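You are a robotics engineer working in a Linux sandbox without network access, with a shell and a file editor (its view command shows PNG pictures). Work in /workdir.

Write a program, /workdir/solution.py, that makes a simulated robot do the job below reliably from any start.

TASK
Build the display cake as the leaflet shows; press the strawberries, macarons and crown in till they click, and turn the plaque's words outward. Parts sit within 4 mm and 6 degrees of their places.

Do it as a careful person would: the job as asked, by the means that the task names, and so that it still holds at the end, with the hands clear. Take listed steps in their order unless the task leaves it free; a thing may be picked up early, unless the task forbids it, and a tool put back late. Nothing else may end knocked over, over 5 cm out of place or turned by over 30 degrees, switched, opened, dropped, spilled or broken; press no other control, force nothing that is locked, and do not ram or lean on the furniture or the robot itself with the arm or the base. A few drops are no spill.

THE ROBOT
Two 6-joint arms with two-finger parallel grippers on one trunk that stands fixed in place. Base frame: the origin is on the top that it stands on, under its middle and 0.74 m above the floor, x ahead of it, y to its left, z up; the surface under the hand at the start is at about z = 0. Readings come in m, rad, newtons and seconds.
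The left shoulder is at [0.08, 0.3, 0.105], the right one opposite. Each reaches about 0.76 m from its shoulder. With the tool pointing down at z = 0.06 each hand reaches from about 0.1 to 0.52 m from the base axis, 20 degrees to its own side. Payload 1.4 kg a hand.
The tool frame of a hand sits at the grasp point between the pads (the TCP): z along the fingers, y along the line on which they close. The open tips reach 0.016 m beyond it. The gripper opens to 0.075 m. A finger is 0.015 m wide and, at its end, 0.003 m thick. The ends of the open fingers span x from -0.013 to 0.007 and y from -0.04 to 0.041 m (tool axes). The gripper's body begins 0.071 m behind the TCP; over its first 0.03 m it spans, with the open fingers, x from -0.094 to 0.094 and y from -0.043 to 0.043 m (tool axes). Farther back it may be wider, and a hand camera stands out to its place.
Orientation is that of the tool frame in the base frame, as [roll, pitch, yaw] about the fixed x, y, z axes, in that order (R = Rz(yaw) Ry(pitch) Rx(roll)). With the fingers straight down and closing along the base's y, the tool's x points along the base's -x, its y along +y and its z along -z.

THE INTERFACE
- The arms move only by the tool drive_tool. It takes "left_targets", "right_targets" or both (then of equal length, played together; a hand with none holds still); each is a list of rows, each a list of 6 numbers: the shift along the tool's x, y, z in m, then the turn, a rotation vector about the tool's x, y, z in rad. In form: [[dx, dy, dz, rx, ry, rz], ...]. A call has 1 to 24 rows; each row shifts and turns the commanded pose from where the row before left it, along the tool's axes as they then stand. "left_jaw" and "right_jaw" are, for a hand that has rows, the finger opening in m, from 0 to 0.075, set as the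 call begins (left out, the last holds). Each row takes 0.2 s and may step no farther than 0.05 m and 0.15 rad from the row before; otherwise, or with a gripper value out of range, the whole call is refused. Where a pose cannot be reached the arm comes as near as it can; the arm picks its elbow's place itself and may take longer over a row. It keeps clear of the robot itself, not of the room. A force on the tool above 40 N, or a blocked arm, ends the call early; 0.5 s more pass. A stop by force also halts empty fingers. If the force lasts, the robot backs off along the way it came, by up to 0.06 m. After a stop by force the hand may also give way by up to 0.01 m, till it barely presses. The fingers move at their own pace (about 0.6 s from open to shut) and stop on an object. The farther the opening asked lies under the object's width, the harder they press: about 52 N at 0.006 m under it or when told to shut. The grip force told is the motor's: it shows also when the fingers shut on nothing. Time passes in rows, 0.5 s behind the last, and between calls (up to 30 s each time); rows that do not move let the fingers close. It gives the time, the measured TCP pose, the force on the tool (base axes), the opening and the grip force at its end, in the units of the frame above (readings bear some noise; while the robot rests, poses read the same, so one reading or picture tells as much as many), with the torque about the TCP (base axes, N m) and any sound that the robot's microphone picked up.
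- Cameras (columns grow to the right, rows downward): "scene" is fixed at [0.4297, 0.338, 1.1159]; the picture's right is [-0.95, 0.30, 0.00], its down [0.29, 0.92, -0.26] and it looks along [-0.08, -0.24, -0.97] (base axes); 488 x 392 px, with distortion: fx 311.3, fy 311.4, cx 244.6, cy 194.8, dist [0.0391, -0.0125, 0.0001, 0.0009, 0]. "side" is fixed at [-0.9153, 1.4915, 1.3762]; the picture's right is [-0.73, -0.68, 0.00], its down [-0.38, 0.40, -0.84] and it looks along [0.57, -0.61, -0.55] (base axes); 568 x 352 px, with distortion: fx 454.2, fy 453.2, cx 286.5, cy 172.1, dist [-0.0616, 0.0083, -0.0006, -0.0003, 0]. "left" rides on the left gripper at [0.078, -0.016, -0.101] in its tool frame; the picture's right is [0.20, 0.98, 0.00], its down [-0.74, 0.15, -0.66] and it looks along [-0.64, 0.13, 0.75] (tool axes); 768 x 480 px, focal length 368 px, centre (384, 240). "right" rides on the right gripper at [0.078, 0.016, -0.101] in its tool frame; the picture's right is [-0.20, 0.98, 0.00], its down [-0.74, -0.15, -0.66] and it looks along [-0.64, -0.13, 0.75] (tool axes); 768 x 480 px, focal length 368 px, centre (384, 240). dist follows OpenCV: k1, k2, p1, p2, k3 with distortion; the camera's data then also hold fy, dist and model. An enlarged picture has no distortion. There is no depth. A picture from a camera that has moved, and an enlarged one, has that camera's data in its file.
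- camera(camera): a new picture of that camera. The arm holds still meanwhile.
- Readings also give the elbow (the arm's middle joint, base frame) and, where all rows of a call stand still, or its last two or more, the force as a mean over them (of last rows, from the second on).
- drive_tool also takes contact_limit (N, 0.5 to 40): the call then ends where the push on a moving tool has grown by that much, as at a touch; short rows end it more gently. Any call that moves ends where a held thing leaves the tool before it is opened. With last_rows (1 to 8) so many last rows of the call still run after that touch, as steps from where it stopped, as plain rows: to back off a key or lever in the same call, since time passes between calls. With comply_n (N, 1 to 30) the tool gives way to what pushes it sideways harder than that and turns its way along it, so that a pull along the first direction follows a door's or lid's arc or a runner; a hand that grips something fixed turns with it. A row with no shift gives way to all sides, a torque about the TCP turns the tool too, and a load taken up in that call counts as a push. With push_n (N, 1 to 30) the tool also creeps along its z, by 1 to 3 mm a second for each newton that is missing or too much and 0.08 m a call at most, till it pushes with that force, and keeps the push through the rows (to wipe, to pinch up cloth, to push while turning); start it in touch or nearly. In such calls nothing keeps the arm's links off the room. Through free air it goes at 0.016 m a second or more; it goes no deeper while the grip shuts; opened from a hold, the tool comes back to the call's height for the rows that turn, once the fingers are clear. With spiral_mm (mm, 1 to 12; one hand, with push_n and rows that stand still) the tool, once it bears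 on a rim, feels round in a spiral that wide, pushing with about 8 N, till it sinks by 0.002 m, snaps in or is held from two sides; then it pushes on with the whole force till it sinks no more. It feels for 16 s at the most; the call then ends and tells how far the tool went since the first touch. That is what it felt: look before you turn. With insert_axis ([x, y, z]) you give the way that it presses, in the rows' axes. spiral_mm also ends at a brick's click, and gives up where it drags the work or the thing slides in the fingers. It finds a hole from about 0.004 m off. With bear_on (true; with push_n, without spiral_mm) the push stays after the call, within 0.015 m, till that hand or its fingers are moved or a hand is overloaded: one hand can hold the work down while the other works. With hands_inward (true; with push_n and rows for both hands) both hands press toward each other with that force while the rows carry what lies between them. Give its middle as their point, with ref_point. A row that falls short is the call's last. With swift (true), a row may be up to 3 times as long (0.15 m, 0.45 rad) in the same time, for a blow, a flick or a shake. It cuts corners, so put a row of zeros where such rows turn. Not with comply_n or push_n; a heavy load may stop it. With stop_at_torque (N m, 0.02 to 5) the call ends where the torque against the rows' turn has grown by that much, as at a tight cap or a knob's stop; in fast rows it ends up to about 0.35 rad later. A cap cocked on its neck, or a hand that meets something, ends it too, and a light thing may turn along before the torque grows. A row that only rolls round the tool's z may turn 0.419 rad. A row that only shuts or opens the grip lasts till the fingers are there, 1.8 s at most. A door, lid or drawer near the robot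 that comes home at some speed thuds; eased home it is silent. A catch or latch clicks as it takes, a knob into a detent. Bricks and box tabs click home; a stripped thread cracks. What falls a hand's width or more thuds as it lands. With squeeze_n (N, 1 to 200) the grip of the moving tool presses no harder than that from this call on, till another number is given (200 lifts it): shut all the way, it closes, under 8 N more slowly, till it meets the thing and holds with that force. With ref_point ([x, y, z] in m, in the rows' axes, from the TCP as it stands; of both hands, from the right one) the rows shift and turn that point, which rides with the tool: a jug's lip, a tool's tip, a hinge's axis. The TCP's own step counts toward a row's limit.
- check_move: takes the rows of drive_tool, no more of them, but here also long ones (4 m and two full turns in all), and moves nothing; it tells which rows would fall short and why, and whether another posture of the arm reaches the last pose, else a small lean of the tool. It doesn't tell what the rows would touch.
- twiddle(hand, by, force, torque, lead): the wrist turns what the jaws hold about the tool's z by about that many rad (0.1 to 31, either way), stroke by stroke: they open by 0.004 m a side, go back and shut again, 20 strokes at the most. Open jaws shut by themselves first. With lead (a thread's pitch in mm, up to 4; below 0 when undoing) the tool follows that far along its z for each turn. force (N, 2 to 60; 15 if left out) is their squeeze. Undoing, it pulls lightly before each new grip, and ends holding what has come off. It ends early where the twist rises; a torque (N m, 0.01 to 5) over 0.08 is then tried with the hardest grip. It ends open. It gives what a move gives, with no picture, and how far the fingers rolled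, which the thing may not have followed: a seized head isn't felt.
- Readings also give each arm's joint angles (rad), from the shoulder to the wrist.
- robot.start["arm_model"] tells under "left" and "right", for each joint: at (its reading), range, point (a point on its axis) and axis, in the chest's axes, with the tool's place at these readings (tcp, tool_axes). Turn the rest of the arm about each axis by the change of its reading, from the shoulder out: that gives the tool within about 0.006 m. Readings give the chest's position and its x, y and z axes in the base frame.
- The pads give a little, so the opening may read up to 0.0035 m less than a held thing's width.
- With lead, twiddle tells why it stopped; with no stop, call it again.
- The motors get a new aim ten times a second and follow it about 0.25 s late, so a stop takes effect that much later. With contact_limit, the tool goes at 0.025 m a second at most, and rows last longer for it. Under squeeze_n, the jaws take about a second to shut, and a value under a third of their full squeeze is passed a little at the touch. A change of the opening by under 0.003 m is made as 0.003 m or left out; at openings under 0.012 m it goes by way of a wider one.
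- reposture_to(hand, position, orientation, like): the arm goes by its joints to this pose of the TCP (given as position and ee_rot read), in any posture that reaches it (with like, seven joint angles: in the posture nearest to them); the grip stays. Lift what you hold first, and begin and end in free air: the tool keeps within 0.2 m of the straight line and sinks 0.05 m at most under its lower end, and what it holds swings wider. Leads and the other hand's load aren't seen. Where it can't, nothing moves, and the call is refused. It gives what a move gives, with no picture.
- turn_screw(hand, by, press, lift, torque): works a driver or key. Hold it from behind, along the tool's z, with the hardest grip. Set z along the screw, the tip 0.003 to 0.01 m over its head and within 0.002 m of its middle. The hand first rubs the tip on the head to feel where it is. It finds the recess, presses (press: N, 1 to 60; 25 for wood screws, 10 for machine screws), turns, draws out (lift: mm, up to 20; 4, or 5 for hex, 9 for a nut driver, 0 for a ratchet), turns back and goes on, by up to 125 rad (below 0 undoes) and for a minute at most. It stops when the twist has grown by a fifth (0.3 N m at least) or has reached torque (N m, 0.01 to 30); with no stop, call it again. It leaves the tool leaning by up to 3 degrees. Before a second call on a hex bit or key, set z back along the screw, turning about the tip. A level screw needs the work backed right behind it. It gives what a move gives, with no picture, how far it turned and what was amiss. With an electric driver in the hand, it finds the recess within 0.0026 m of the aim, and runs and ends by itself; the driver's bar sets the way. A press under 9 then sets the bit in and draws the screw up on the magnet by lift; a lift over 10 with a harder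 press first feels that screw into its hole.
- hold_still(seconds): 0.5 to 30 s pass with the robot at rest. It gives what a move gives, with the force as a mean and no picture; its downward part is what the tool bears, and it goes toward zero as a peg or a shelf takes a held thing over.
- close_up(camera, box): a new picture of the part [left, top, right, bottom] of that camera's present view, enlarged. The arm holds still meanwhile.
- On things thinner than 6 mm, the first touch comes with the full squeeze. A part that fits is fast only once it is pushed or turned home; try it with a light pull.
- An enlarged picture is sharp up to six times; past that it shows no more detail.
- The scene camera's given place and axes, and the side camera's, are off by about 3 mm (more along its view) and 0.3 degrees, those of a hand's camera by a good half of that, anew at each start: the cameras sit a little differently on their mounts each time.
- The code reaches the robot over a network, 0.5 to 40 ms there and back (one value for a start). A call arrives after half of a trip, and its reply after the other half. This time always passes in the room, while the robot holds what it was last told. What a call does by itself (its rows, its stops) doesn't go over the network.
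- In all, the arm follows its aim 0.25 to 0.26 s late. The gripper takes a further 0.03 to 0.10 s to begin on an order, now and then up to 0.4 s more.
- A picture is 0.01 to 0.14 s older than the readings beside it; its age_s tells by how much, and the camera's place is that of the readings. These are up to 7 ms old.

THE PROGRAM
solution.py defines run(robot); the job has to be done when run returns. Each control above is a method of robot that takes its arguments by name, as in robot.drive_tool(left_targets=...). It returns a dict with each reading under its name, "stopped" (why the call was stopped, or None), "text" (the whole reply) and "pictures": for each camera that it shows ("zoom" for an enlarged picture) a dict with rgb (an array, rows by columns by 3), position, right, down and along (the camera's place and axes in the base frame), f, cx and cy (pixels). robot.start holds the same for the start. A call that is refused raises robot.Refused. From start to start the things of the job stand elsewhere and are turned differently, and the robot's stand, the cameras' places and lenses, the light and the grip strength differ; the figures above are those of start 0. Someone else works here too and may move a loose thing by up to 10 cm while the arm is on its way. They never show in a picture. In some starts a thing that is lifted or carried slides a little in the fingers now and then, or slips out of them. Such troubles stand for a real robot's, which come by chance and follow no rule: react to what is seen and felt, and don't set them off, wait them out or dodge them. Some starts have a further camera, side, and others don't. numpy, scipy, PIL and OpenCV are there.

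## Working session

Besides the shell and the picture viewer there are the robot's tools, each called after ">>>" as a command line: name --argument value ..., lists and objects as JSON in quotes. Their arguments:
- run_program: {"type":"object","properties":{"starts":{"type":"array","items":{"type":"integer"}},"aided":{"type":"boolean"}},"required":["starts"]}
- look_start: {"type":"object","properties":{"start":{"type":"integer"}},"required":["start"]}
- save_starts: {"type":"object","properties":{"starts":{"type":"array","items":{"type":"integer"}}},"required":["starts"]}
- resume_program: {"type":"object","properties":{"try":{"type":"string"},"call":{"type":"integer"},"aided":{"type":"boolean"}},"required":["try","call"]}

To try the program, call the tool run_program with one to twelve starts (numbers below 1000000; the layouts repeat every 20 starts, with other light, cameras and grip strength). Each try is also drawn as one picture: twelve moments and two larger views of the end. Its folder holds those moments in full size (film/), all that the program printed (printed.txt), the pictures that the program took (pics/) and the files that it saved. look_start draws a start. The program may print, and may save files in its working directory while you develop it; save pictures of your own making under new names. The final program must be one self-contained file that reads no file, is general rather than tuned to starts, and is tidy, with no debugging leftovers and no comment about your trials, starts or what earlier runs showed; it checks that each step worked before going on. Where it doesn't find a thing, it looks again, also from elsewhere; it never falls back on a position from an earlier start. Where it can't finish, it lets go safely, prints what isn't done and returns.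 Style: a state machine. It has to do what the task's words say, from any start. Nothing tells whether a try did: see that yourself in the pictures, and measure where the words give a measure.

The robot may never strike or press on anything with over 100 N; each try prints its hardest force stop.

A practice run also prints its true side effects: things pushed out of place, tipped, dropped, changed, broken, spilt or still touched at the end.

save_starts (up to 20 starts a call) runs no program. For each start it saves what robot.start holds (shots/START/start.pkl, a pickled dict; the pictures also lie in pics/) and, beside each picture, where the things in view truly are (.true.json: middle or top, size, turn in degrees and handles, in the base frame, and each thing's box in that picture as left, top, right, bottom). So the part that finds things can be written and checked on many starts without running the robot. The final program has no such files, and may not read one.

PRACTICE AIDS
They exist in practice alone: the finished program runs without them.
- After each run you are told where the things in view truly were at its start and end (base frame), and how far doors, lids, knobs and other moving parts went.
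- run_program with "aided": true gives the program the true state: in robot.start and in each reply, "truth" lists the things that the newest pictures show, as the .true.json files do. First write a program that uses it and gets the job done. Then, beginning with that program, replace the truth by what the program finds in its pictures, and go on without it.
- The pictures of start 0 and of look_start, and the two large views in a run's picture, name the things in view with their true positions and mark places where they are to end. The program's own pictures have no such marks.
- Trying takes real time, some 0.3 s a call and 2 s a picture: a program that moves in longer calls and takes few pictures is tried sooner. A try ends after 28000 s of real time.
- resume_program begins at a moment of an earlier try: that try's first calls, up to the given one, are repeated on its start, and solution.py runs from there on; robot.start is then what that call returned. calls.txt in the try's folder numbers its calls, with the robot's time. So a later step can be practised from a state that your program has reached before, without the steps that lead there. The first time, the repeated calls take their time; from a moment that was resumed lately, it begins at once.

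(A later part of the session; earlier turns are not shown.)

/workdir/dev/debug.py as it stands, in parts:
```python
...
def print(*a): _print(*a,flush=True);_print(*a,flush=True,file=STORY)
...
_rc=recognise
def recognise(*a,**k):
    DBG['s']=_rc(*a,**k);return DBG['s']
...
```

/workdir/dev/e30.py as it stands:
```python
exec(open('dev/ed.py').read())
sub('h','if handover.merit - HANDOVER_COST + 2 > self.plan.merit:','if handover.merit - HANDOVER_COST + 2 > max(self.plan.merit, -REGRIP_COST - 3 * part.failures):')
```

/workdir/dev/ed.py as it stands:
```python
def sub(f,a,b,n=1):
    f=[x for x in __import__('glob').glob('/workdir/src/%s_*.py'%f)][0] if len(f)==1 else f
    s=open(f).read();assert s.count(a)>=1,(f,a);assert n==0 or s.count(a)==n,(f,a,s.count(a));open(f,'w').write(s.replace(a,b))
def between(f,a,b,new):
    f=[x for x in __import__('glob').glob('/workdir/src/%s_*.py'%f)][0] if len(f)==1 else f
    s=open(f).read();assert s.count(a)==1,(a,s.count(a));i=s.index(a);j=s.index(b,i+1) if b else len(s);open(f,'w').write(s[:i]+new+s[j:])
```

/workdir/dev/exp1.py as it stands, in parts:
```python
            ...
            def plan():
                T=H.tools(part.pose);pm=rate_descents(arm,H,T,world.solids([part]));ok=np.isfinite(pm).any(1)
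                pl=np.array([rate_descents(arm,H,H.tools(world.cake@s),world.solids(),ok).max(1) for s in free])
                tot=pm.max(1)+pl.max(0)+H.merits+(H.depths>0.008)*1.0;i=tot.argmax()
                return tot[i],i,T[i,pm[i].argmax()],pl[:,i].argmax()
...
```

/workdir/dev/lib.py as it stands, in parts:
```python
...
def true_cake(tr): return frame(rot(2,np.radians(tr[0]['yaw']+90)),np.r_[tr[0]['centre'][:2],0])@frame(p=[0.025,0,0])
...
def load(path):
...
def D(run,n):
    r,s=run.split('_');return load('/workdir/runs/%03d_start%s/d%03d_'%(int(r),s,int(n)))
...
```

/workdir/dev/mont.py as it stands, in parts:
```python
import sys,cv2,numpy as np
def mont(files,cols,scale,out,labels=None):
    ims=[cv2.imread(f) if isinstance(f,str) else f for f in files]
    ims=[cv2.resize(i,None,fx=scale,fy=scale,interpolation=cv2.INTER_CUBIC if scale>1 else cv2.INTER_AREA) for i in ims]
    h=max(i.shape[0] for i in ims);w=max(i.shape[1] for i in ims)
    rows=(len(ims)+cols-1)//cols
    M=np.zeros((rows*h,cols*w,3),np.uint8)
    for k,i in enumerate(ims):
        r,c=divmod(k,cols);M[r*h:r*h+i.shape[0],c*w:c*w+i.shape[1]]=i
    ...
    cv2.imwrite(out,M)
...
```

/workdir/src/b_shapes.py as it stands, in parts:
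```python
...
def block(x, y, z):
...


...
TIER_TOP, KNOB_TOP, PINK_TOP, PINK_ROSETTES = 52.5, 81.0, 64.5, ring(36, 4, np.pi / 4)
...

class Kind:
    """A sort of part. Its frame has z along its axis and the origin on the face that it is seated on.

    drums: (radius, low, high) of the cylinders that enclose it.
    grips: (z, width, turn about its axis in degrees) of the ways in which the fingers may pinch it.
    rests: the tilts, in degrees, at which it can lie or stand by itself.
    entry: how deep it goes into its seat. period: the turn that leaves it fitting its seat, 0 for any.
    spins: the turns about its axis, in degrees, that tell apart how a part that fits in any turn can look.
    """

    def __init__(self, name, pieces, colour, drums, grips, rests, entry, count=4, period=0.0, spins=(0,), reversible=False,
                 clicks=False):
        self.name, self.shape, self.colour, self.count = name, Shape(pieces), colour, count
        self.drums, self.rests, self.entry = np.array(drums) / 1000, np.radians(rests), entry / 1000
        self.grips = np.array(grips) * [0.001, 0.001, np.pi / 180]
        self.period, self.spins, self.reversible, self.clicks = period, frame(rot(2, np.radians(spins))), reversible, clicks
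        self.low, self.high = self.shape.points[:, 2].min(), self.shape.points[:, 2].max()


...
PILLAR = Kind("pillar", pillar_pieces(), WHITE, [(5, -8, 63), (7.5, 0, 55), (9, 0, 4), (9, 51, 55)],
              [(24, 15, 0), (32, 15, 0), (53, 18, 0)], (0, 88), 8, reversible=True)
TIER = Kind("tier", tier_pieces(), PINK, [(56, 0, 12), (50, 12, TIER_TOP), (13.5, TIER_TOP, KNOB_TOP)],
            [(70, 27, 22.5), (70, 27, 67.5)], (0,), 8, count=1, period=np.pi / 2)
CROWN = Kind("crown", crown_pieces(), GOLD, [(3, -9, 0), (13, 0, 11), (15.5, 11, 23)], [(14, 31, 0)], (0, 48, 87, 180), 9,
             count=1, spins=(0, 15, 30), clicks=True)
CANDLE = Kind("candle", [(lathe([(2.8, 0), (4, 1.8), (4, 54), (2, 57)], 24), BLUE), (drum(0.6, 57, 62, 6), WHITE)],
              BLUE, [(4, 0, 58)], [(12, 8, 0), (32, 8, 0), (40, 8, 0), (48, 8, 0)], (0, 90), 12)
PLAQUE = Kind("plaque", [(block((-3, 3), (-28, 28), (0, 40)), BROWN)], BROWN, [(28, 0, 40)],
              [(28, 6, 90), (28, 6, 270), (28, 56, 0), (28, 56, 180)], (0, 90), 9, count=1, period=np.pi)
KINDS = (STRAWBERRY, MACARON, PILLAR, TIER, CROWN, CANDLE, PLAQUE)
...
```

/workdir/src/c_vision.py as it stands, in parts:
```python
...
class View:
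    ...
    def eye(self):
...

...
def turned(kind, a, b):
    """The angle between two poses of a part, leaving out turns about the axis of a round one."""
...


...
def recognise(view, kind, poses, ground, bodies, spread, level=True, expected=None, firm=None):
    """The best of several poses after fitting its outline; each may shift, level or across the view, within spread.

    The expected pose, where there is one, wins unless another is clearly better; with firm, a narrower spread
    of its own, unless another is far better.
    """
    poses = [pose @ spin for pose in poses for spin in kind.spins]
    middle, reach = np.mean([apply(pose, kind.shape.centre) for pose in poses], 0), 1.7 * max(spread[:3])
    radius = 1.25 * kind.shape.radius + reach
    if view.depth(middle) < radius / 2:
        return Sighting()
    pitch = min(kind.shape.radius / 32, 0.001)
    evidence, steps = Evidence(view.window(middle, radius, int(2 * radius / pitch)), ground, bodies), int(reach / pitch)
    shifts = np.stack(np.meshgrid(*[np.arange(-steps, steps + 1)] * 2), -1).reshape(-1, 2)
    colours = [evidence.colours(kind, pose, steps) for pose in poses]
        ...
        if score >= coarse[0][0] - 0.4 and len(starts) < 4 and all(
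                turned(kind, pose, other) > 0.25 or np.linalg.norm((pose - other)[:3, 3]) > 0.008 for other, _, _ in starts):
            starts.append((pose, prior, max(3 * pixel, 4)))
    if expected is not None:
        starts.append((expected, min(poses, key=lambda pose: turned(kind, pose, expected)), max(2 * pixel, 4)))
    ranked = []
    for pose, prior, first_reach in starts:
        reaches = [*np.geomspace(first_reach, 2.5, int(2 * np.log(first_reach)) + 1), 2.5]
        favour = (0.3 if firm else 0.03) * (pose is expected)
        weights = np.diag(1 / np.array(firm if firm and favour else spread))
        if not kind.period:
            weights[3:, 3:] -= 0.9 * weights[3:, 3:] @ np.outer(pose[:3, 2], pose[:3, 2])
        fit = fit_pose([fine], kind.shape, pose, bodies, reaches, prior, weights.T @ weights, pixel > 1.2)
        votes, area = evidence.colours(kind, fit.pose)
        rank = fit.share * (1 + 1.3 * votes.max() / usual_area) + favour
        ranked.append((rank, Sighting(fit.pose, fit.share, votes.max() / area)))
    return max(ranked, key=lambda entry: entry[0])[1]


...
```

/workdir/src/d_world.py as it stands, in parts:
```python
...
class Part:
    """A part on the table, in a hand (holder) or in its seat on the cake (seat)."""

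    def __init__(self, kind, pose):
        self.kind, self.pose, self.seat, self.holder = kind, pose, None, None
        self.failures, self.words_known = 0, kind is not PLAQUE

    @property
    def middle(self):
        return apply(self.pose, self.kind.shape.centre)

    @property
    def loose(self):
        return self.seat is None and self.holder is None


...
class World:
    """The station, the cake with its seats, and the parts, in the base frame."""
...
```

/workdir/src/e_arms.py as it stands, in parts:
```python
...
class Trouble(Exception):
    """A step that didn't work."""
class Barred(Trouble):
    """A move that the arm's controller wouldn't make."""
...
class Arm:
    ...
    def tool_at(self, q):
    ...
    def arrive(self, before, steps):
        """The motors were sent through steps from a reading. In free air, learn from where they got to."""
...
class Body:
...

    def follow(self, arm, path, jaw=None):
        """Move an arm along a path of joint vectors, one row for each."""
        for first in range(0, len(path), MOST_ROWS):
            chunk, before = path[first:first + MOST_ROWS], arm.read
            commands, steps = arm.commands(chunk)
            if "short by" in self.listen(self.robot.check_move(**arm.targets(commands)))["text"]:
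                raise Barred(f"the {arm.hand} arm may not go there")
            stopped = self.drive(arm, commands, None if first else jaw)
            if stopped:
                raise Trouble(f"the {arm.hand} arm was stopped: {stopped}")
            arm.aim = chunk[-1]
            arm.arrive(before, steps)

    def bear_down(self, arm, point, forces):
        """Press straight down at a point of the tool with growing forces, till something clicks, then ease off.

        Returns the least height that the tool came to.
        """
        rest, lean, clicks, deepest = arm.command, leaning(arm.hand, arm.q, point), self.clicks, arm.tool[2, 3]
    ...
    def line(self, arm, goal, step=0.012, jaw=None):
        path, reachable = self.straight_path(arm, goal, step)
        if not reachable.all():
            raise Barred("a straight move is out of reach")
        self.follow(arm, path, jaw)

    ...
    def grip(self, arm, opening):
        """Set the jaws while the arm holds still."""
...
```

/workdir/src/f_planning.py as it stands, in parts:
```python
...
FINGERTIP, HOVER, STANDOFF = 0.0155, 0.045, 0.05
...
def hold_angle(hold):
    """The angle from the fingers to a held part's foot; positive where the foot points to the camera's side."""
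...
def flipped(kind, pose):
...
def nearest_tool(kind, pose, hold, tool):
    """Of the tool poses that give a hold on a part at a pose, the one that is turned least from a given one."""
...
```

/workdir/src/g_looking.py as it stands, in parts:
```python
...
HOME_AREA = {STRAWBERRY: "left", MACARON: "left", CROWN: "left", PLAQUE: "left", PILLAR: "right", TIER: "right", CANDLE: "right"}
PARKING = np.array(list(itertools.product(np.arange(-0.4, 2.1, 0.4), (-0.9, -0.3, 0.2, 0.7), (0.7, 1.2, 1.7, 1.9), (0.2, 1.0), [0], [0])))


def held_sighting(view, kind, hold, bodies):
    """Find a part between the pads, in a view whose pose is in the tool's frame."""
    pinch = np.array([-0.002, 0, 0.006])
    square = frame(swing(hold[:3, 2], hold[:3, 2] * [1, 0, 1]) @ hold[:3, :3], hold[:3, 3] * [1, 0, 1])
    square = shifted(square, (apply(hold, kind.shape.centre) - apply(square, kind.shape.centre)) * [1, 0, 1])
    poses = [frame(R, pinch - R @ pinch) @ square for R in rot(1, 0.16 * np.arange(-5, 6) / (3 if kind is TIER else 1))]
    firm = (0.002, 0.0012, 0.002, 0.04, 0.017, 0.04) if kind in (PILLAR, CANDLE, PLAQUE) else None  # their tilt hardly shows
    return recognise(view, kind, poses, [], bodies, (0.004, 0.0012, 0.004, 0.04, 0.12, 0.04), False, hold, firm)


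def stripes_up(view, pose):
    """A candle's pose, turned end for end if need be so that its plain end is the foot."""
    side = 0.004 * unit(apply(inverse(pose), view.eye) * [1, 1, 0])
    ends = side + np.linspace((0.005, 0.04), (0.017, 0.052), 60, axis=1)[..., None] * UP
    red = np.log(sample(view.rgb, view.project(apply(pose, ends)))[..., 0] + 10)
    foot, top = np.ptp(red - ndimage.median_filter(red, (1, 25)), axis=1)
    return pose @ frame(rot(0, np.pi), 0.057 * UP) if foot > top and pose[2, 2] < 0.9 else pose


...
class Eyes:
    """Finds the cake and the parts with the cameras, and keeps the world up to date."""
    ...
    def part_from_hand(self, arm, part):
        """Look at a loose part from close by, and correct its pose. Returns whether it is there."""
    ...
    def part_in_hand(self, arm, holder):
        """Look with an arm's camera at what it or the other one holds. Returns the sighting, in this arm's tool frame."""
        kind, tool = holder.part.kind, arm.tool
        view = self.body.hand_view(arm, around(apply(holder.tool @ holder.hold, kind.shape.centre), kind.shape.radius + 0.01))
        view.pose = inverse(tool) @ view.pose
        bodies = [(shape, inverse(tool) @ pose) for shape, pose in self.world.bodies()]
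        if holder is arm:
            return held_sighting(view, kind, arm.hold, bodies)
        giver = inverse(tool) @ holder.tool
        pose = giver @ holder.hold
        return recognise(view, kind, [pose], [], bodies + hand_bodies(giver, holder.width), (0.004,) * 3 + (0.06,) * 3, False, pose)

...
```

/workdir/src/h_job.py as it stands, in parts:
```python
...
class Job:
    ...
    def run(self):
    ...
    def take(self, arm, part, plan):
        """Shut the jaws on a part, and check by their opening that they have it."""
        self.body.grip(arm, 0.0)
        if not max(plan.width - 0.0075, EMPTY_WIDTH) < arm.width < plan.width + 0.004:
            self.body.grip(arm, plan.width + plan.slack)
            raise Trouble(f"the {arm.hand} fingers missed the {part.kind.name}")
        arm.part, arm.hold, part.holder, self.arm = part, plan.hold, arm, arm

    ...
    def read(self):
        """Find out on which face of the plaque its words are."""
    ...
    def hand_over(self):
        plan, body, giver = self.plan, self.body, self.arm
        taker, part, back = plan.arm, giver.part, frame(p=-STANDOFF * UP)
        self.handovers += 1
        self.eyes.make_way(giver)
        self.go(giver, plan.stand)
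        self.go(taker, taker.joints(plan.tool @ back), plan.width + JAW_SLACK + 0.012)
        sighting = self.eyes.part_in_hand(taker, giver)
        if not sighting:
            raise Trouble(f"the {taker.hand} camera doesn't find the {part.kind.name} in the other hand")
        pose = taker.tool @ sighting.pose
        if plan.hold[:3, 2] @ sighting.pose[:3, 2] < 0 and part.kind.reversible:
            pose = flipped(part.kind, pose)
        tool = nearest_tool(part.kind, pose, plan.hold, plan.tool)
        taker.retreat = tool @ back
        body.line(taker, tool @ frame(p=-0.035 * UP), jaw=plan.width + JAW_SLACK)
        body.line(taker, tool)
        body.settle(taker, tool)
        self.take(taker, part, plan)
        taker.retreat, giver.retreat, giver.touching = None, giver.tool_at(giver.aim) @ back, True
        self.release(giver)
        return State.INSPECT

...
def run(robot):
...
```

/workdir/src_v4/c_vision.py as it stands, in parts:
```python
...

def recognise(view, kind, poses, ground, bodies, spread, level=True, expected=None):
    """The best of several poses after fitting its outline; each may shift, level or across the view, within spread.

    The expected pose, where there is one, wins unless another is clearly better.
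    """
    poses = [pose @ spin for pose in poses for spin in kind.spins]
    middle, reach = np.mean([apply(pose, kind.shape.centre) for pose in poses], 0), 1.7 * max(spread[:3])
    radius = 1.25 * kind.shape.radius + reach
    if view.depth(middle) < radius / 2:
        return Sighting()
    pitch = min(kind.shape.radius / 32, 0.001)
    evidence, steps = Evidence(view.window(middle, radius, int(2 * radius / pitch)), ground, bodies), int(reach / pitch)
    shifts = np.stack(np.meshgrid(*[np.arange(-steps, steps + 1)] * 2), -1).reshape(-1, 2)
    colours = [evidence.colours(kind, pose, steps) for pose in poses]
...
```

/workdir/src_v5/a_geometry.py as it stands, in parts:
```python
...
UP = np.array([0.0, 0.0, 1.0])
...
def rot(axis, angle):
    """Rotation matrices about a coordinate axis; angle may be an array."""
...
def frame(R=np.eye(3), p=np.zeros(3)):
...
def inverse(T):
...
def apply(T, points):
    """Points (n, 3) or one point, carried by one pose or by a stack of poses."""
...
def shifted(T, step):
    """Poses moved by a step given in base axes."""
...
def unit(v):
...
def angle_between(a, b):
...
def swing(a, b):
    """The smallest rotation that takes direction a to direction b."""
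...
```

View /workdir/view/a.png

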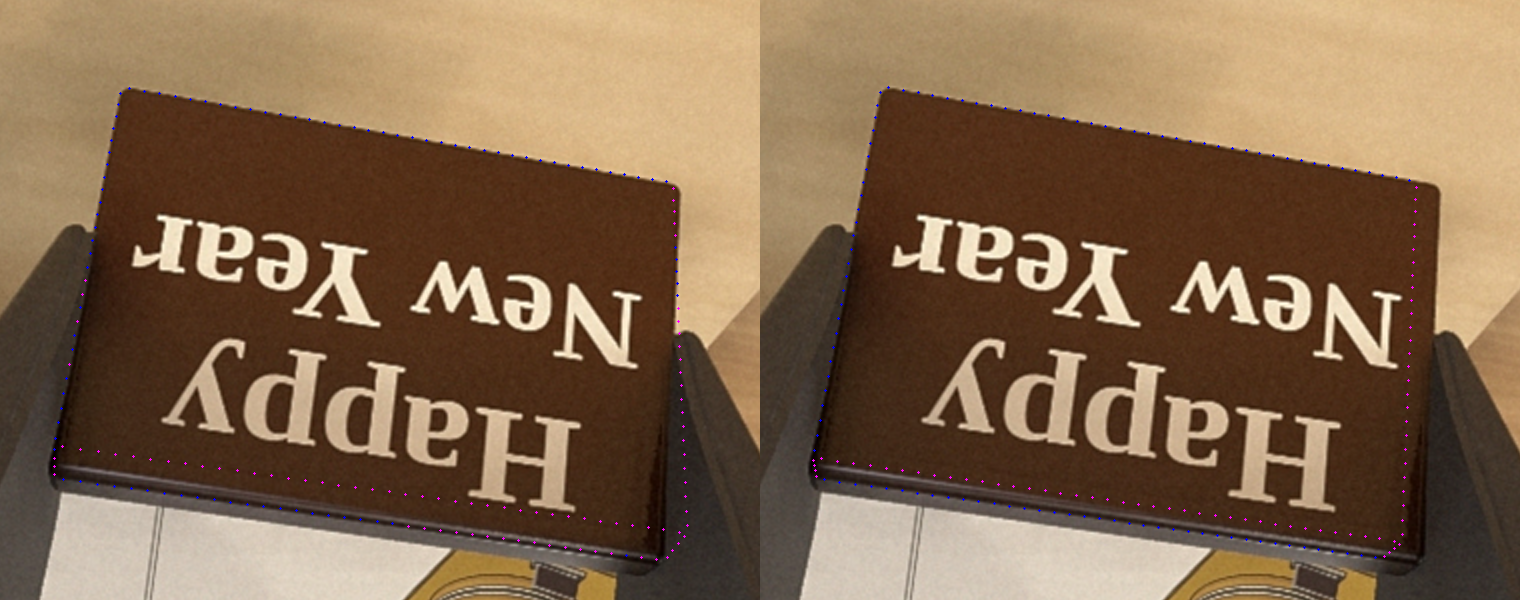

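```bash
cd /workdir; cp -r src src_v6; sed -n '1,62p' src/b_shapes.py; cat > dev/e31.py <<'EOF'
exec(open('dev/ed.py').read())
sub('b','''class Kind:''','''def plaque_pieces():
    halves = [3, 28, 20] - 0.7 * (1 - np.eye(3))
    return [(np.vstack([block((-x, x), (-y, y), (20 - z, 20 + z)) for x, y, z in halves]), BROWN)]


class Kind:''')
sub('b','Kind("plaque", [(block((-3, 3), (-28, 28), (0, 40)), BROWN)], BROWN','Kind("plaque", plaque_pieces(), BROWN')
between('c','def recognise(','    poses = [pose @ spin','''def recognise(view, kind, poses, ground, bodies, spread, level=True, expected=None):
    """The best of several poses after fitting its outline; each may shift, level or across the view, within spread.

    The expected pose, where there is one, wins unless another is clearly better; the more so if that is turned far from it.
    """
''')
sub('c','''        favour = (0.3 if firm else 0.03) * (pose is expected)
        weights = np.diag(1 / np.array(firm if firm and favour else spread))
''','''        favour = 0 if expected is None else 0.03 * (pose is expected) - 0.2 * (angle_between(pose[:3, 2], expected[:3, 2]) > 2)
        weights = np.diag(1 / np.array(spread))
''')
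sub('c','''    @property
    def distinct(self):''','''    @property
    def rank(self):
        return self.share * (1 + 1.3 * self.quality)

    @property
    def distinct(self):''')
between('g','def held_sighting','def stripes_up','''def gripped(kind, pose):
    """The hold that the shutting jaws give a part at a pose in the tool's frame: midway, and square if it is slim."""
    middle = apply(pose, kind.shape.centre)
    if kind in SLIM:
        R = swing(pose[:3, 2], pose[:3, 2] * [1, 0, 1])
        pose = frame(R, middle - R @ middle) @ pose
    points = apply(pose, kind.shape.points[kind.shape.points[:, 2] > (TIER_TOP + 15) / 1000 * (kind is TIER)])
    return shifted(pose, [0, -(points[:, 1].min() + points[:, 1].max()) / 2, 0])


def held_sighting(view, kind, hold, bodies, down):
    """Find a part between the pads, in a view whose pose is in the tool's frame: as it was held, slid down, or turned."""
    def pitched(angles):
        return [frame(R, PINCH - R @ PINCH) @ hold for R in rot(1, angles)]

    def fitted(poses, shift, pitch, expected=None):
        return recognise(view, kind, poses, [], bodies, (shift, 0.0012, shift, 0.04, pitch, 0.04), False, expected)

    pitch = 0.017 if kind in SLIM or kind is TIER else 0.04
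    kept = fitted(pitched(np.array([0, -3, 3]) * pitch), 0.003, pitch, hold)
    if kept.share > 0.85 and kept.quality > 0.4:
        return kept
    slid = fitted([shifted(hold, way * unit(down * [1, 0, 1])) for way in (0.006, 0.011, 0.016, 0.021)], 0.003, pitch)
    swung = fitted(pitched(0.16 * np.r_[-5:-1, 2:6]), 0.004, 0.12)
    return max(((kept, 0.0), (slid, 0.15), (swung, 0.3)), key=lambda entry: entry[0].rank - entry[1])[0]


''')
sub('g','''PARKING = ''','''SLIM, PINCH = (PILLAR, CANDLE, PLAQUE), np.array([-0.002, 0, 0.006])
PARKING = ''')
sub('g','return held_sighting(view, kind, arm.hold, bodies)','return held_sighting(view, kind, arm.hold, bodies, -tool[2, :3])')
sub('h','''        self.body.grip(arm, 0.0)
        if not max(plan''','''        hold = gripped(part.kind, inverse(arm.tool) @ part.pose)
        self.body.grip(arm, 0.0)
        if not max(plan''')
sub('h','arm.part, arm.hold, part.holder, self.arm = part, plan.hold, arm, arm','arm.part, arm.hold, part.holder, self.arm = part, hold, arm, arm')
sub('h','''        pose = taker.tool @ sighting.pose
        if plan.hold[:3, 2] @ sighting.pose[:3, 2] < 0 and part.kind.reversible:
            pose = flipped(part.kind, pose)
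        tool = nearest_tool(part.kind, pose, plan.hold, plan.tool)
''','''        part.pose = taker.tool @ sighting.pose
        if plan.hold[:3, 2] @ sighting.pose[:3, 2] < 0 and part.kind.reversible:
            part.pose = flipped(part.kind, part.pose)
        tool = nearest_tool(part.kind, part.pose, plan.hold, plan.tool)
''')
sub('e','''    def follow(self, arm, path, jaw=None):
        """Move an arm along a path of joint vectors, one row for each."""
''','''    def follow(self, arm, path, jaw=None, leeway=0.025):
        """Move an arm along a path of joint vectors, one row for each; in free air it has to arrive within leeway."""
''')
sub('e','''            arm.aim = chunk[-1]
            arm.arrive(before, steps)
''','''            arm.aim = chunk[-1]
            held_up = not arm.touching and np.linalg.norm((arm.tool - arm.tool_at(arm.aim))[:3, 3]) > leeway * (1 + arm.doubt)
            arm.touching = arm.touching or held_up
            arm.arrive(before, steps)
            if held_up:
                arm.retreat = arm.tool if arm.retreat is None else arm.retreat
                raise Trouble(f"the {arm.hand} hand has met something")
''')
sub('e','''            raise Barred("a straight move is out of reach")
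        self.follow(arm, path, jaw)''','''            raise Barred("a straight move is out of reach")
        self.follow(arm, path, jaw, 0.008)''')
EOF
python3 dev/e31.py
cat > dev/t55.py <<'EOF'
# in-hand benchmark: old result vs new vs prior
exec(open('dev/lib.py').read())
np.set_printoptions(precision=1)
from multiprocessing import Pool
def tl(T): return np.degrees(angle_between(T[:3,2],UP))
def job(run):
    r,s=run.split('_');d1=D(run,1);ck=[t for t in d1['truth'] if 'display' in t['name']][0];C=d1['bodies'][0][1]@inverse(true_cake([ck]));out=[];prev=None;cnt=0
    for f in sorted(glob.glob('runs/%03d_start%s/d*_*.pkl'%(int(r),s))):
        if 'look' in f or 'offered' in f: prev=f;cnt=0;hold=None
        if 'held' not in f or not any(k in f for k in KS): continue
        cnt+=1
        if cnt>3: continue
        d=load(f);k=d['kind'];T=d['extra']['tool']
        if hold is None:
            hold=d['extra']['prior']
            if 'look' in prev: hold=gripped(k,inverse(shifted(T,-UP*HOVER))@load(prev)['pose'])
        t0=time.process_time()
        s=held_sighting(d['view'],k,hold,[(a,inverse(T)@b) for a,b in d['bodies']],-T[2,:3]);t0=time.process_time()-t0
        prior=hold;hold=s.pose if s else hold
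        L=[t for t in d['truth'] if k.name in t['name']];cen=lambda P:apply(T@P,k.shape.centre-0.0025*UP*(k is CANDLE))
        t=min(L,key=lambda t:np.linalg.norm(apply(C,t['centre'])-cen(hold))) if L else None
        if t is not None and np.linalg.norm(apply(C,t['centre'])-cen(hold))>.03: t=None
        def err(P):
            if t is None: return np.nan,np.nan
            a=tl(T@P);return np.linalg.norm(cen(P)-apply(C,t['centre']))*1000,min(abs(a-t['tilt']),abs(180-a-t['tilt']) if k is PILLAR else 999)
        out.append((run,f.split('/')[-1][1:4],k.name,cnt,bool(s),s.share,s.quality,err(prior),err(d['pose']),err(hold),np.degrees([hold_angle(P) for P in(prior,d['pose'],s.pose)]),1000*np.linalg.norm(cen(s.pose)-cen(prior)),t0))
    return out
KS=sys.argv[1].split(',') if sys.argv[1]!='all' else [k.name for k in KINDS]
R=sum(Pool(2).map(job,sys.argv[2:]),[])
for k in KINDS:
    X=[r for r in R if r[2]==k.name]
    if not X: continue
    print(k.name,len(X),'none',sum(not r[4] for r in X),'share %.2f'%np.mean([r[5] for r in X]),'mean err prior/old/new',*[np.nanmean([r[i] for r in X],0) if k is not CROWN else '' for i in(7,8,9)],'cpu %.1f'%np.mean([r[-1] for r in X]))
    for r in X:
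        if r[9][0]>5 or r[9][1]>5.5 or r[11]>6 or k is CROWN or (not r[4] and k not in(PILLAR,PLAQUE)): print('   ',r[0],r[1],r[3],r[4],'sh%.2f q%.2f'%r[5:7],np.array(r[7]),np.array(r[8]),np.array(r[9]),r[10].round(),'moved %.1f'%r[11])
EOF
export OMP_NUM_THREADS=1 OPENBLAS_NUM_THREADS=1; time python3 dev/t55.py all 17_1 17_4 17_8 17_9 19_23 19_24 19_28 19_29
```

```text
# ---------------------------------------------------------------- shapes of the things
# A shape is a list of convex pieces, each of one colour. Dimensions are in millimetres here.

COLOURS = WHITE, RED, GREEN, BLUE, PINK, BROWN, GOLD, SPONGE, PLYWOOD, TABLE, DARK, UNKNOWN = range(12)


class Shape:
    """Convex pieces, with what is needed to cast rays at them and to trace their outlines."""

    def __init__(self, pieces, spacing=0.0015):
        self.pieces, edges = [], []
        for index, (points, colour) in enumerate(pieces):
            points = np.asarray(points, float) / 1000
            hull = ConvexHull(points)
            planes = hull.equations[np.unique(hull.equations.round(6), axis=0, return_index=True)[1]]
            centre = points.mean(0)
            self.pieces.append((points, planes, centre, np.linalg.norm(points - centre, axis=1).max(), colour))
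            face, corner = np.nonzero(hull.neighbors > np.arange(len(hull.simplices))[:, None])
            n1, n2 = hull.equations[face, :3], hull.equations[hull.neighbors[face, corner], :3]
            a, b = (points[hull.simplices[face, (corner + k) % 3]] for k in (1, 2))
            for i in np.nonzero(np.sum(n1 * n2, 1) < 1 - 1e-7)[0]:
                count = int(np.ceil(np.linalg.norm(b[i] - a[i]) / spacing))
                step = (b[i] - a[i]) / count
                edges += [np.r_[a[i] + (k + 0.5) * step, step, n1[i], n2[i], index] for k in range(count)]
        edges = np.array(edges)
        self.edge_at, self.edge_step, self.edge_n1, self.edge_n2 = (edges[:, k:k + 3] for k in (0, 3, 6, 9))
        self.edge_piece = edges[:, 12].astype(int)
        self.edge_sharp = np.sum(self.edge_n1 * self.edge_n2, 1) < 0.68
        self.colours = np.array([piece[4] for piece in self.pieces])
        self.piece_centres = np.array([piece[2] for piece in self.pieces])
        self.points = np.vstack([piece[0] for piece in self.pieces])
        self.centre = (self.points.min(0) + self.points.max(0)) / 2
        self.radius = np.linalg.norm(self.points - self.centre, axis=1).max()

    def cast(self, origin, directions):
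        """For unit rays in the shape's frame: the distance to the first piece met, and its index."""
        nearest, which = np.full(len(directions), np.inf), np.full(len(directions), -1)
        for index, (_, planes, centre, radius, _) in enumerate(self.pieces):
            offset = centre - origin
            rays = np.nonzero((directions @ offset) ** 2 > offset @ offset - radius ** 2)[0]
            if not len(rays):
                continue
            slope = directions[rays] @ planes[:, :3].T
            t = -(planes[:, :3] @ origin + planes[:, 3]) / np.where(np.abs(slope) < 1e-9, 1e-9, slope)
            enter, leave = np.where(slope < 0, t, -np.inf).max(1), np.where(slope >= 0, t, np.inf).min(1)
            hit = (enter < leave) & (enter > 0) & (enter < nearest[rays])
            nearest[rays[hit]], which[rays[hit]] = enter[hit], index
        return nearest, which


def lathe(profile, sides=24, at=(0, 0)):
    """Corner points of a solid of revolution, from (radius, z) pairs."""
    grow = np.pi / sides / np.sin(np.pi / sides)
    return np.vstack([ring(r * grow, sides, 0, z) for r, z in profile]) + [at[0], at[1], 0]


def drum(radius, low, high, sides=24, at=(0, 0)):
    return lathe([(radius, low), (radius, high)], sides, at)


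strawberry 130 none 0 share 0.87 mean err prior/old/new [2.4 5.1] [2.  6.7] [1.9 5.2] cpu 0.2
    17_1 028 1 True sh0.61 q0.31 [7.4 4.1] [0.9 0.6] [ 5.1 10.8] [-109. -113. -103.] moved 5.6
    17_1 036 1 True sh0.74 q0.61 [3.3 0.7] [3.2 5.9] [1.6 8.8] [-120. -127. -129.] moved 4.5
    17_8 021 1 True sh0.92 q0.60 [7.  2.8] [2.7 0.7] [2.7 0.8] [159. 157. 157.] moved 7.7
    17_9 034 1 True sh0.68 q0.53 [6.4 0.3] [3.1 2.1] [4.7 6. ] [-130. -128. -136.] moved 2.5
    19_23 005 1 True sh0.75 q0.61 [2.3 2.5] [1.7 8.1] [2.6 5.7] [-120. -130. -128.] moved 3.5
    19_24 005 1 True sh0.83 q0.75 [ 3.6 24.4] [ 4.6 37.6] [ 5.7 31. ] [-50. -37. -43.] moved 2.8
    19_24 007 2 True sh0.81 q0.68 [  4.9 169. ] [  4.  173.9] [  4.1 175.1] [-43. -34. -36.] moved 0.9
    19_24 009 3 True sh0.89 q0.68 [  3.9 172.6] [  5.  164.1] [  3.6 170.7] [-36. -25. -36.] moved 0.7
    19_24 018 1 True sh0.88 q0.67 [4.5 0.9] [8.2 0.9] [7.9 0.8] [141. 141. 141.] moved 7.9
    19_24 026 1 True sh0.84 q0.53 [3.6 8.1] [ 8.8 38.9] [2.3 7.5] [-135. -177. -136.] moved 1.5
    19_24 031 1 True sh0.92 q0.60 [ 8.4 11.8] [2.4 0.1] [2.4 0.1] [-130. -151. -151.] moved 7.0
    19_24 078 1 True sh0.50 q0.44 [ 1.4 26.1] [ 3.1 32.5] [ 2.3 32.7] [146. 152. 153.] moved 1.2
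    19_24 083 1 True sh0.52 q0.45 [ 3.7 32.6] [ 3.3 32.9] [ 3.7 32.9] [152. 153. 153.] moved 1.0
    19_24 088 1 True sh0.51 q0.44 [ 2.9 33.1] [ 2.5 32.8] [ 3.1 33. ] [153. 152. 153.] moved 0.2
macaron 102 none 0 share 0.77 mean err prior/old/new [2.7 0.6] [1.9 0.9] [1.7 0.5] cpu 0.4
    17_8 049 1 True sh0.76 q0.40 [nan nan] [nan nan] [nan nan] [20. 19. 19.] moved 8.0
    17_9 067 1 True sh0.74 q0.74 [10.3  0.6] [2.1 0.1] [2.2 0.1] [19. 21. 21.] moved 8.2
    19_28 056 1 True sh0.79 q0.74 [6.  0.1] [5.9 0.1] [5.9 0.2] [40. 40. 40.] moved 1.3
    19_29 061 1 True sh0.79 q0.73 [8.8 2. ] [2.7 0.5] [3.  0.4] [20. 17. 17.] moved 6.2
    19_29 065 2 True sh0.83 q0.80 [12.8  0.6] [ 9.  10.8] [1.4 0.1] [30. 18. 31.] moved 11.7
pillar 97 none 17 share 0.78 mean err prior/old/new [2.7 0.7] [2.1 0.6] [2.1 0.7] cpu 0.4
    17_1 079 1 True sh0.78 q0.75 [7.6 1.9] [2.3 0.2] [1.6 0.2] [20. 21. 21.] moved 6.3
    17_1 108 1 True sh0.86 q0.57 [9.7 0.3] [3.3 0.3] [2.5 0. ] [ 90. -90.  89.] moved 8.4
    17_4 105 1 True sh0.63 q0.37 [6.8 0.3] [2.8 0.3] [2.6 1.6] [20. 20. 23.] moved 6.1
    17_9 090 1 False sh0.60 q-0.10 [7.5 0.7] [2.1 0.2] [7.5 0.7] [20. 20. 20.] moved 3.8
    19_28 096 1 True sh0.85 q0.62 [9.3 0.2] [1.7 0.1] [2.1 0.4] [109. -71. 109.] moved 7.8
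tier 21 none 0 share 0.81 mean err prior/old/new [2.9 0.8] [1.4 0.7] [1.4 0.7] cpu 0.7
    17_4 138 1 True sh0.83 q0.70 [7.7 0.7] [2.2 0.9] [2.2 0.8] [29. 31. 31.] moved 6.1
    19_23 098 1 True sh0.75 q0.75 [8.3 2. ] [1.8 0.2] [1.9 0.2] [39. 41. 40.] moved 6.8
    19_28 108 1 True sh0.78 q0.67 [9.3 1.9] [2.3 1. ] [2.6 0.2] [28. 31. 30.] moved 7.0
crown 21 none 0 share 0.72 mean err prior/old/new    cpu 0.5
    17_1 130 1 True sh0.76 q0.46 [nan nan] [nan nan] [nan nan] [60. 57. 56.] moved 3.2
    17_1 132 2 True sh0.70 q0.39 [nan nan] [nan nan] [nan nan] [56. 57. 57.] moved 0.3
    17_1 134 3 True sh0.77 q0.36 [nan nan] [nan nan] [nan nan] [57. 59. 58.] moved 0.5
    17_4 153 1 True sh0.78 q0.55 [7.9 0. ] [3.3 0.7] [3.8 0.6] [60. 61. 61.] moved 4.4
    17_4 155 2 True sh0.74 q0.56 [2.6 0.2] [2.1 0.3] [2.1 0.4] [61. 61. 61.] moved 1.0
    17_4 157 3 True sh0.74 q0.57 [2.4 0. ] [2. 0.] [2.  0.3] [61. 61. 61.] moved 0.4
    17_9 127 1 True sh0.74 q0.55 [nan nan] [nan nan] [nan nan] [40. 40. 40.] moved 0.3
    17_9 129 2 True sh0.70 q0.58 [nan nan] [nan nan] [nan nan] [40. 41. 41.] moved 0.6
    17_9 131 3 True sh0.69 q0.56 [nan nan] [nan nan] [nan nan] [41. 42. 41.] moved 0.5
    19_23 110 1 True sh0.53 q0.58 [nan nan] [nan nan] [nan nan] [-89. -60. -84.] moved 2.1
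    19_23 112 2 True sh0.64 q0.37 [nan nan] [nan nan] [nan nan] [-84. -75. -86.] moved 3.1
    19_23 114 3 True sh0.64 q0.55 [nan nan] [nan nan] [nan nan] [-86. -56. -88.] moved 0.9
    19_24 215 1 True sh0.81 q0.39 [nan nan] [nan nan] [nan nan] [80. 80. 80.] moved 2.0
    19_24 217 2 True sh0.74 q0.28 [nan nan] [nan nan] [nan nan] [80. 80. 80.] moved 0.4
    19_24 219 3 True sh0.76 q0.30 [nan nan] [nan nan] [nan nan] [80. 79. 80.] moved 0.4
    19_28 119 1 True sh0.69 q0.63 [nan nan] [nan nan] [nan nan] [51. 49. 49.] moved 4.4
    19_28 121 2 True sh0.73 q0.58 [nan nan] [nan nan] [nan nan] [49. 50. 50.] moved 1.1
    19_28 123 3 True sh0.74 q0.59 [nan nan] [nan nan] [nan nan] [50. 50. 50.] moved 0.7
    19_29 129 1 True sh0.74 q0.64 [nan nan] [nan nan] [nan nan] [40. 42. 41.] moved 3.6
    19_29 131 2 True sh0.79 q0.66 [nan nan] [nan nan] [nan nan] [41. 42. 42.] moved 0.4
    19_29 133 3 True sh0.77 q0.63 [nan nan] [nan nan] [nan nan] [42. 42. 42.] moved 0.7
candle 103 none 5 share 0.83 mean err prior/old/new [2.9 8. ] [1.9 7.8] [2.1 8.2] cpu 0.3
    17_1 148 1 False sh0.70 q0.02 [4.  0.8] [4.6 0.5] [4.  0.8] [50. 50. 53.] moved 2.2
    17_4 191 1 True sh0.81 q0.33 [9.9 0.6] [2.4 0.3] [2.7 0.7] [49. 50. 50.] moved 9.3
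    17_9 161 1 False sh0.52 q0.11 [4.4 0.2] [4.8 6. ] [4.4 0.2] [41. 46. 38.] moved 0.8
    17_9 166 1 True sh0.86 q0.23 [4.8 7.6] [5.9 7.5] [6.1 7.6] [46. 46. 46.] moved 1.5
    17_9 171 1 True sh0.85 q0.23 [5.9 7.5] [5.8 7.3] [6.  7.3] [46. 46. 46.] moved 0.4
    17_9 176 1 True sh0.73 q0.24 [5.3 7.7] [5.6 7.9] [5.5 7.8] [46. 46. 46.] moved 1.3
    17_9 178 1 True sh0.73 q0.20 [7. 1.] [1.7 0.8] [5.6 0.9] [ 90. -90.  90.] moved 2.7
    17_9 183 1 True sh0.64 q0.27 [  2.3 120.4] [  1.7 120. ] [  1.7 120.1] [-90. -90. -90.] moved 2.0
    17_9 188 1 False sh0.57 q0.24 [  2.  118.9] [  1.8 118.7] [  2.  118.9] [-90. -89. -89.] moved 0.8
    17_9 193 1 False sh0.60 q0.25 [  1.5 120.4] [  0.9 120.5] [  1.5 120.4] [-90. -90. -90.] moved 0.6
    17_9 195 1 True sh0.86 q0.40 [9.9 2. ] [1.6 0.8] [1.3 1.3] [89. 91. 90.] moved 8.7
    17_9 212 1 True sh0.87 q0.37 [10.2  0.7] [1.9 0.3] [1.6 0.7] [90. 90. 90.] moved 8.8
    17_9 229 1 True sh0.90 q0.41 [8.5 0.9] [2.1 0.1] [0.8 0.9] [90. 91. 90.] moved 8.0
    17_9 246 1 True sh0.88 q0.28 [6.3 0.9] [1.7 0.7] [5.1 2.2] [ 90. -90.  93.] moved 1.4
    17_9 251 1 True sh0.67 q0.23 [  2.1 121.5] [  1.7 121.4] [  1.7 121.5] [-90. -90. -90.] moved 0.5
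    17_9 256 1 True sh0.62 q0.24 [  1.6 120.8] [  1.5 120.8] [  1.5 120.9] [-90. -90. -90.] moved 0.2
    17_9 261 1 False sh0.51 q0.21 [  1.8 120.5] [  1.8 120.5] [  1.8 120.5] [-90. -90. -90.] moved 0.7
plaque 21 none 2 share 0.81 mean err prior/old/new [2.7 0.7] [3.  1.7] [2.2 0.7] cpu 0.3
real	1m34.583s
user	2m44.406s
sys	0m0.558s
```

```bash
cd /workdir; cat > dev/t56.py <<'EOF'
# pre-pick look benchmark; FLIP=1 also tries with the prior turned end for end
exec(open('dev/lib.py').read())
import os
np.set_printoptions(precision=1)
from multiprocessing import Pool
def tl(T): return np.degrees(angle_between(T[:3,2],UP))
def look(d,prior):
    w=World();w.station=d['station'];w.cake=d['bodies'][0][1];k=d['kind'];KS={id(x.shape):x for x in KINDS}
    w.parts=[Part(KS[id(s)],T) for s,T in d['bodies'][2:]]
    part=min((p for p in w.parts if p.kind is k),key=lambda p:np.abs(p.pose-d['extra']['prior']).max());part.pose=prior
    e=Eyes.__new__(Eyes);e.world=w;e.body=type('B',(),dict(hand_view=lambda s,a,p=None:d['view']))()
    ok=e.part_from_hand(None,part);return ok,part.pose
def job(run):
    r,s=run.split('_');d1=D(run,1);ck=[t for t in d1['truth'] if 'display' in t['name']][0];C=d1['bodies'][0][1]@inverse(true_cake([ck]));out=[]
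    for f in sorted(glob.glob('runs/%03d_start%s/d*_look*.pkl'%(int(r),s))):
        if not any(k in f for k in KS): continue
        d=load(f);k=d['kind'];P=d['extra']['prior'];ok,N=look(d,P);cen=lambda P:apply(P,k.shape.centre-0.0025*UP*(k is CANDLE))
        F=look(d,flipped(k,N))[1] if os.environ.get('FLIP') else N
        L=[t for t in d['truth'] if k.name in t['name']];t=min(L,key=lambda t:np.linalg.norm(apply(C,t['centre'])-cen(N))) if L else None
        if t is not None and np.linalg.norm(apply(C,t['centre'])-cen(N))>.03: t=None
        def err(P):
            if t is None: return np.nan,np.nan
            a=tl(P);return np.linalg.norm(cen(P)-apply(C,t['centre']))*1000,min(abs(a-t['tilt']),abs(180-a-t['tilt']) if k is PILLAR else 999)
        out.append((run,f.split('/')[-1][1:4],k.name,ok,err(P),err(d['pose']),err(N),np.degrees(angle_between(F[:3,2],N[:3,2])),np.degrees(angle_between(N[:3,2],d['pose'][:3,2])),tl(N),np.degrees(angle_between(N[:3,2],d['view'].eye-cen(N)))))
    return out
KS=sys.argv[1].split(',') if sys.argv[1]!='all' else [k.name for k in KINDS]
if __name__=='__main__':
  R=sum(Pool(2).map(job,sys.argv[2:]),[])
  for k in KINDS:
    X=[r for r in R if r[2]==k.name]
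    if not X: continue
    print(k.name,len(X),'none',sum(not r[3] for r in X),'mean err prior/old/new',*[np.nanmean([r[i] for r in X],0) for i in(4,5,6)],'flips kept',sum(r[7]>60 for r in X))
    for r in X:
        if r[6][0]>5 or r[6][1]>8 or r[8]>10 or not r[3]: print('   ',r[0],r[1],r[3],*map(np.array,r[4:7]),'flip %.0f change %.0f tilt %.0f view %.0f'%r[7:])
    print('   flips',[(r[0],r[1],round(r[9]),round(r[10])) for r in X if r[7]>60][:40])
EOF
export OMP_NUM_THREADS=1 OPENBLAS_NUM_THREADS=1; time FLIP=1 python3 dev/t56.py strawberry,macaron,crown 17_1 17_4 17_8 17_9 19_23 19_24 19_28 19_29
```

```text
strawberry 50 none 2 mean err prior/old/new [3.1 4.8] [2.6 2.2] [2.6 1.7] flips kept 8
    17_4 012 False [2.4 0.2] [4.1 0.1] [2.4 0.2] flip 173 change 0 tilt 107 view 167
    17_8 020 True [3.8 5.4] [5.7 3.8] [5.6 3.9] flip 176 change 0 tilt 111 view 175
    19_24 004 False [1.9 1. ] [ 2.1 24.4] [1.9 1. ] flip 177 change 171 tilt 106 view 169
    19_24 025 True [ 2.2 14.3] [1.7 8.1] [1.7 8.1] flip 3 change 0 tilt 98 view 96
    19_28 011 True [4.4 2.3] [5.4 0.6] [5.4 0.6] flip 0 change 0 tilt 107 view 124
    19_28 012 True [ 1.4 18.8] [5.1 0.4] [5.1 0.4] flip 0 change 0 tilt 107 view 121
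    19_29 028 True [2.3 1.4] [2.6 8.2] [2.7 8.3] flip 3 change 0 tilt 115 view 90
   flips [('17_4', '004', 107, 165), ('17_4', '012', 107, 167), ('17_4', '020', 106, 153), ('17_8', '020', 111, 175), ('19_23', '026', 107, 169), ('19_24', '004', 106, 169), ('19_24', '017', 107, 158), ('19_28', '013', 106, 169)]
macaron 41 none 7 mean err prior/old/new [ 4.6 10.6] [3.2 4.1] [4.8 9.6] flips kept 13
    17_1 053 False [nan nan] [nan nan] [nan nan] flip 180 change 33 tilt 3 view 42
    17_4 095 False [ 6.6 32.3] [1.5 0.5] [ 6.6 32.3] flip 180 change 33 tilt 32 view 28
    17_8 047 False [nan nan] [nan nan] [nan nan] flip 180 change 35 tilt 31 view 48
    17_9 065 False [26.4  2.2] [ 7.9 84.8] [26.4  2.2] flip 180 change 83 tilt 2 view 49
    17_9 066 False [ 7.9 84.8] [4.3 1.4] [ 7.9 84.8] flip 180 change 83 tilt 85 view 52
    19_23 037 True [4.3 4.3] [3.  0.7] [ 7.9 35.9] flip 180 change 35 tilt 36 view 17
    19_24 149 False [ 5.9 35.2] [0.9 1.7] [ 5.9 35.2] flip 180 change 34 tilt 35 view 30
    19_28 043 True [nan nan] [nan nan] [nan nan] flip 30 change 37 tilt 37 view 14
    19_29 046 True [nan nan] [nan nan] [nan nan] flip 179 change 179 tilt 143 view 105
    19_29 059 False [ 7.7 36.2] [4.7 0.7] [ 7.7 36.2] flip 180 change 37 tilt 36 view 57
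    19_29 060 True [4.7 0.7] [5.6 3. ] [5.5 2.9] flip 3 change 0 tilt 3 view 46
   flips [('17_1', '046', 37, 60), ('17_1', '053', 3, 42), ('17_4', '095', 32, 28), ('17_8', '047', 31, 48), ('17_8', '060', 90, 84), ('17_9', '065', 2, 49), ('17_9', '066', 85, 52), ('19_23', '037', 36, 17), ('19_24', '149', 35, 30), ('19_24', '156', 154, 144), ('19_28', '061', 91, 148), ('19_29', '046', 143, 105), ('19_29', '059', 36, 57)]
crown 13 none 1 mean err prior/old/new [3.1 3.8] [2.7 1.5] [2.7 1.5] flips kept 2
    19_29 124 False [nan nan] [nan nan] [nan nan] flip 180 change 43 tilt 47 view 68
   flips [('17_4', '152', 82, 96), ('19_29', '124', 47, 68)]
real	0m41.270s
user	1m13.989s
sys	0m0.267s
```

```bash
cd /workdir; sed -i "s/key=lambda p:np.abs(p.pose-d\['extra'\]\['prior'\]).max())/key=lambda p:np.linalg.norm(p.middle-apply(d['pose'],k.shape.centre)))/" dev/t56.py; export OMP_NUM_THREADS=1 OPENBLAS_NUM_THREADS=1; time FLIP=1 python3 dev/t56.py all 17_1 17_4 17_8 17_9 19_23 19_24 19_28 19_29 | cut -c1-400
```

```text
strawberry 50 none 0 mean err prior/old/new [3.1 4.8] [2.6 2.2] [2.6 1.7] flips kept 8
    17_8 020 True [3.8 5.4] [5.7 3.8] [5.6 3.9] flip 176 change 0 tilt 111 view 175
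    19_24 004 True [1.9 1. ] [ 2.1 24.4] [3.2 0.1] flip 171 change 170 tilt 107 view 170
    19_24 025 True [ 2.2 14.3] [1.7 8.1] [1.7 8.1] flip 3 change 0 tilt 98 view 96
    19_28 011 True [4.4 2.3] [5.4 0.6] [5.4 0.6] flip 0 change 0 tilt 107 view 124
    19_28 012 True [ 1.4 18.8] [5.1 0.4] [5.1 0.4] flip 0 change 0 tilt 107 view 121
    19_29 028 True [2.3 1.4] [2.6 8.2] [2.7 8.3] flip 3 change 0 tilt 115 view 90
   flips [('17_4', '004', 107, 165), ('17_4', '012', 107, 168), ('17_4', '020', 106, 153), ('17_8', '020', 111, 175), ('19_23', '026', 107, 169), ('19_24', '004', 107, 170), ('19_24', '017', 107, 158), ('19_28', '013', 106, 169)]
macaron 41 none 0 mean err prior/old/new [ 4.6 10.6] [3.2 4.1] [3.2 4.1] flips kept 4
    17_9 065 True [26.4  2.2] [ 7.9 84.8] [ 7.9 84.9] flip 180 change 0 tilt 85 view 33
    19_29 060 True [4.7 0.7] [5.6 3. ] [5.5 2.9] flip 3 change 0 tilt 3 view 46
   flips [('17_8', '060', 90, 84), ('17_9', '065', 85, 33), ('19_24', '156', 154, 144), ('19_28', '061', 91, 148)]
pillar 35 none 0 mean err prior/old/new [2.2 1.2] [2.2 0.4] [2.3 0.4] flips kept 35
    19_28 095 True [1.9 2.1] [0.9 0.7] [1.7 1.5] flip 180 change 179 tilt 89 view 49
   flips [('17_1', '078', 0, 39), ('17_1', '085', 1, 44), ('17_1', '100', 1, 45), ('17_1', '107', 84, 120), ('17_4', '104', 0, 45), ('17_4', '111', 1, 47), ('17_4', '120', 0, 46), ('17_4', '127', 0, 53), ('17_8', '071', 0, 39), ('17_8', '072', 0, 45), ('17_8', '073', 0, 38), ('17_8', '080', 0, 45), ('17_8', '087', 0, 39), ('17_9', '081', 0, 37), ('17_9', '082', 0, 43), ('17_9', '089', 0, 45), ('17
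tier 7 none 0 mean err prior/old/new [1.9 0.1] [1.9 0.2] [1.9 0.1] flips kept 0
   flips []
crown 13 none 1 mean err prior/old/new [3.1 3.8] [2.7 1.5] [2.7 1.5] flips kept 2
    19_29 124 False [nan nan] [nan nan] [nan nan] flip 180 change 43 tilt 47 view 68
   flips [('17_4', '152', 82, 96), ('19_29', '124', 47, 68)]
candle 37 none 0 mean err prior/old/new [3.1 0. ] [2.2 0.7] [2.2 0.6] flips kept 0
    17_9 177 True [8.9 0. ] [1.2 1. ] [1.2 1. ] flip 0 change 180 tilt 91 view 66
    17_9 245 True [5.6 0. ] [1.3 0.9] [1.3 0.9] flip 0 change 180 tilt 91 view 67
   flips []
plaque 14 none 0 mean err prior/old/new [2.8 0.5] [3.1 1.7] [2.8 0.5] flips kept 14
    19_29 168 True [2. 0.] [2.8 0.1] [5.3 0.1] flip 180 change 0 tilt 0 view 58
   flips [('17_1', '171', 0, 41), ('17_1', '173', 1, 33), ('17_4', '200', 0, 58), ('17_4', '202', 0, 26), ('17_8', '139', 0, 52), ('17_8', '141', 0, 42), ('17_9', '301', 0, 58), ('17_9', '303', 5, 25), ('19_24', '254', 0, 54), ('19_24', '256', 0, 50), ('19_28', '158', 0, 48), ('19_28', '160', 0, 42), ('19_29', '168', 0, 58), ('19_29', '170', 0, 33)]
real	0m54.952s
user	1m36.153s
sys	0m0.252s
```

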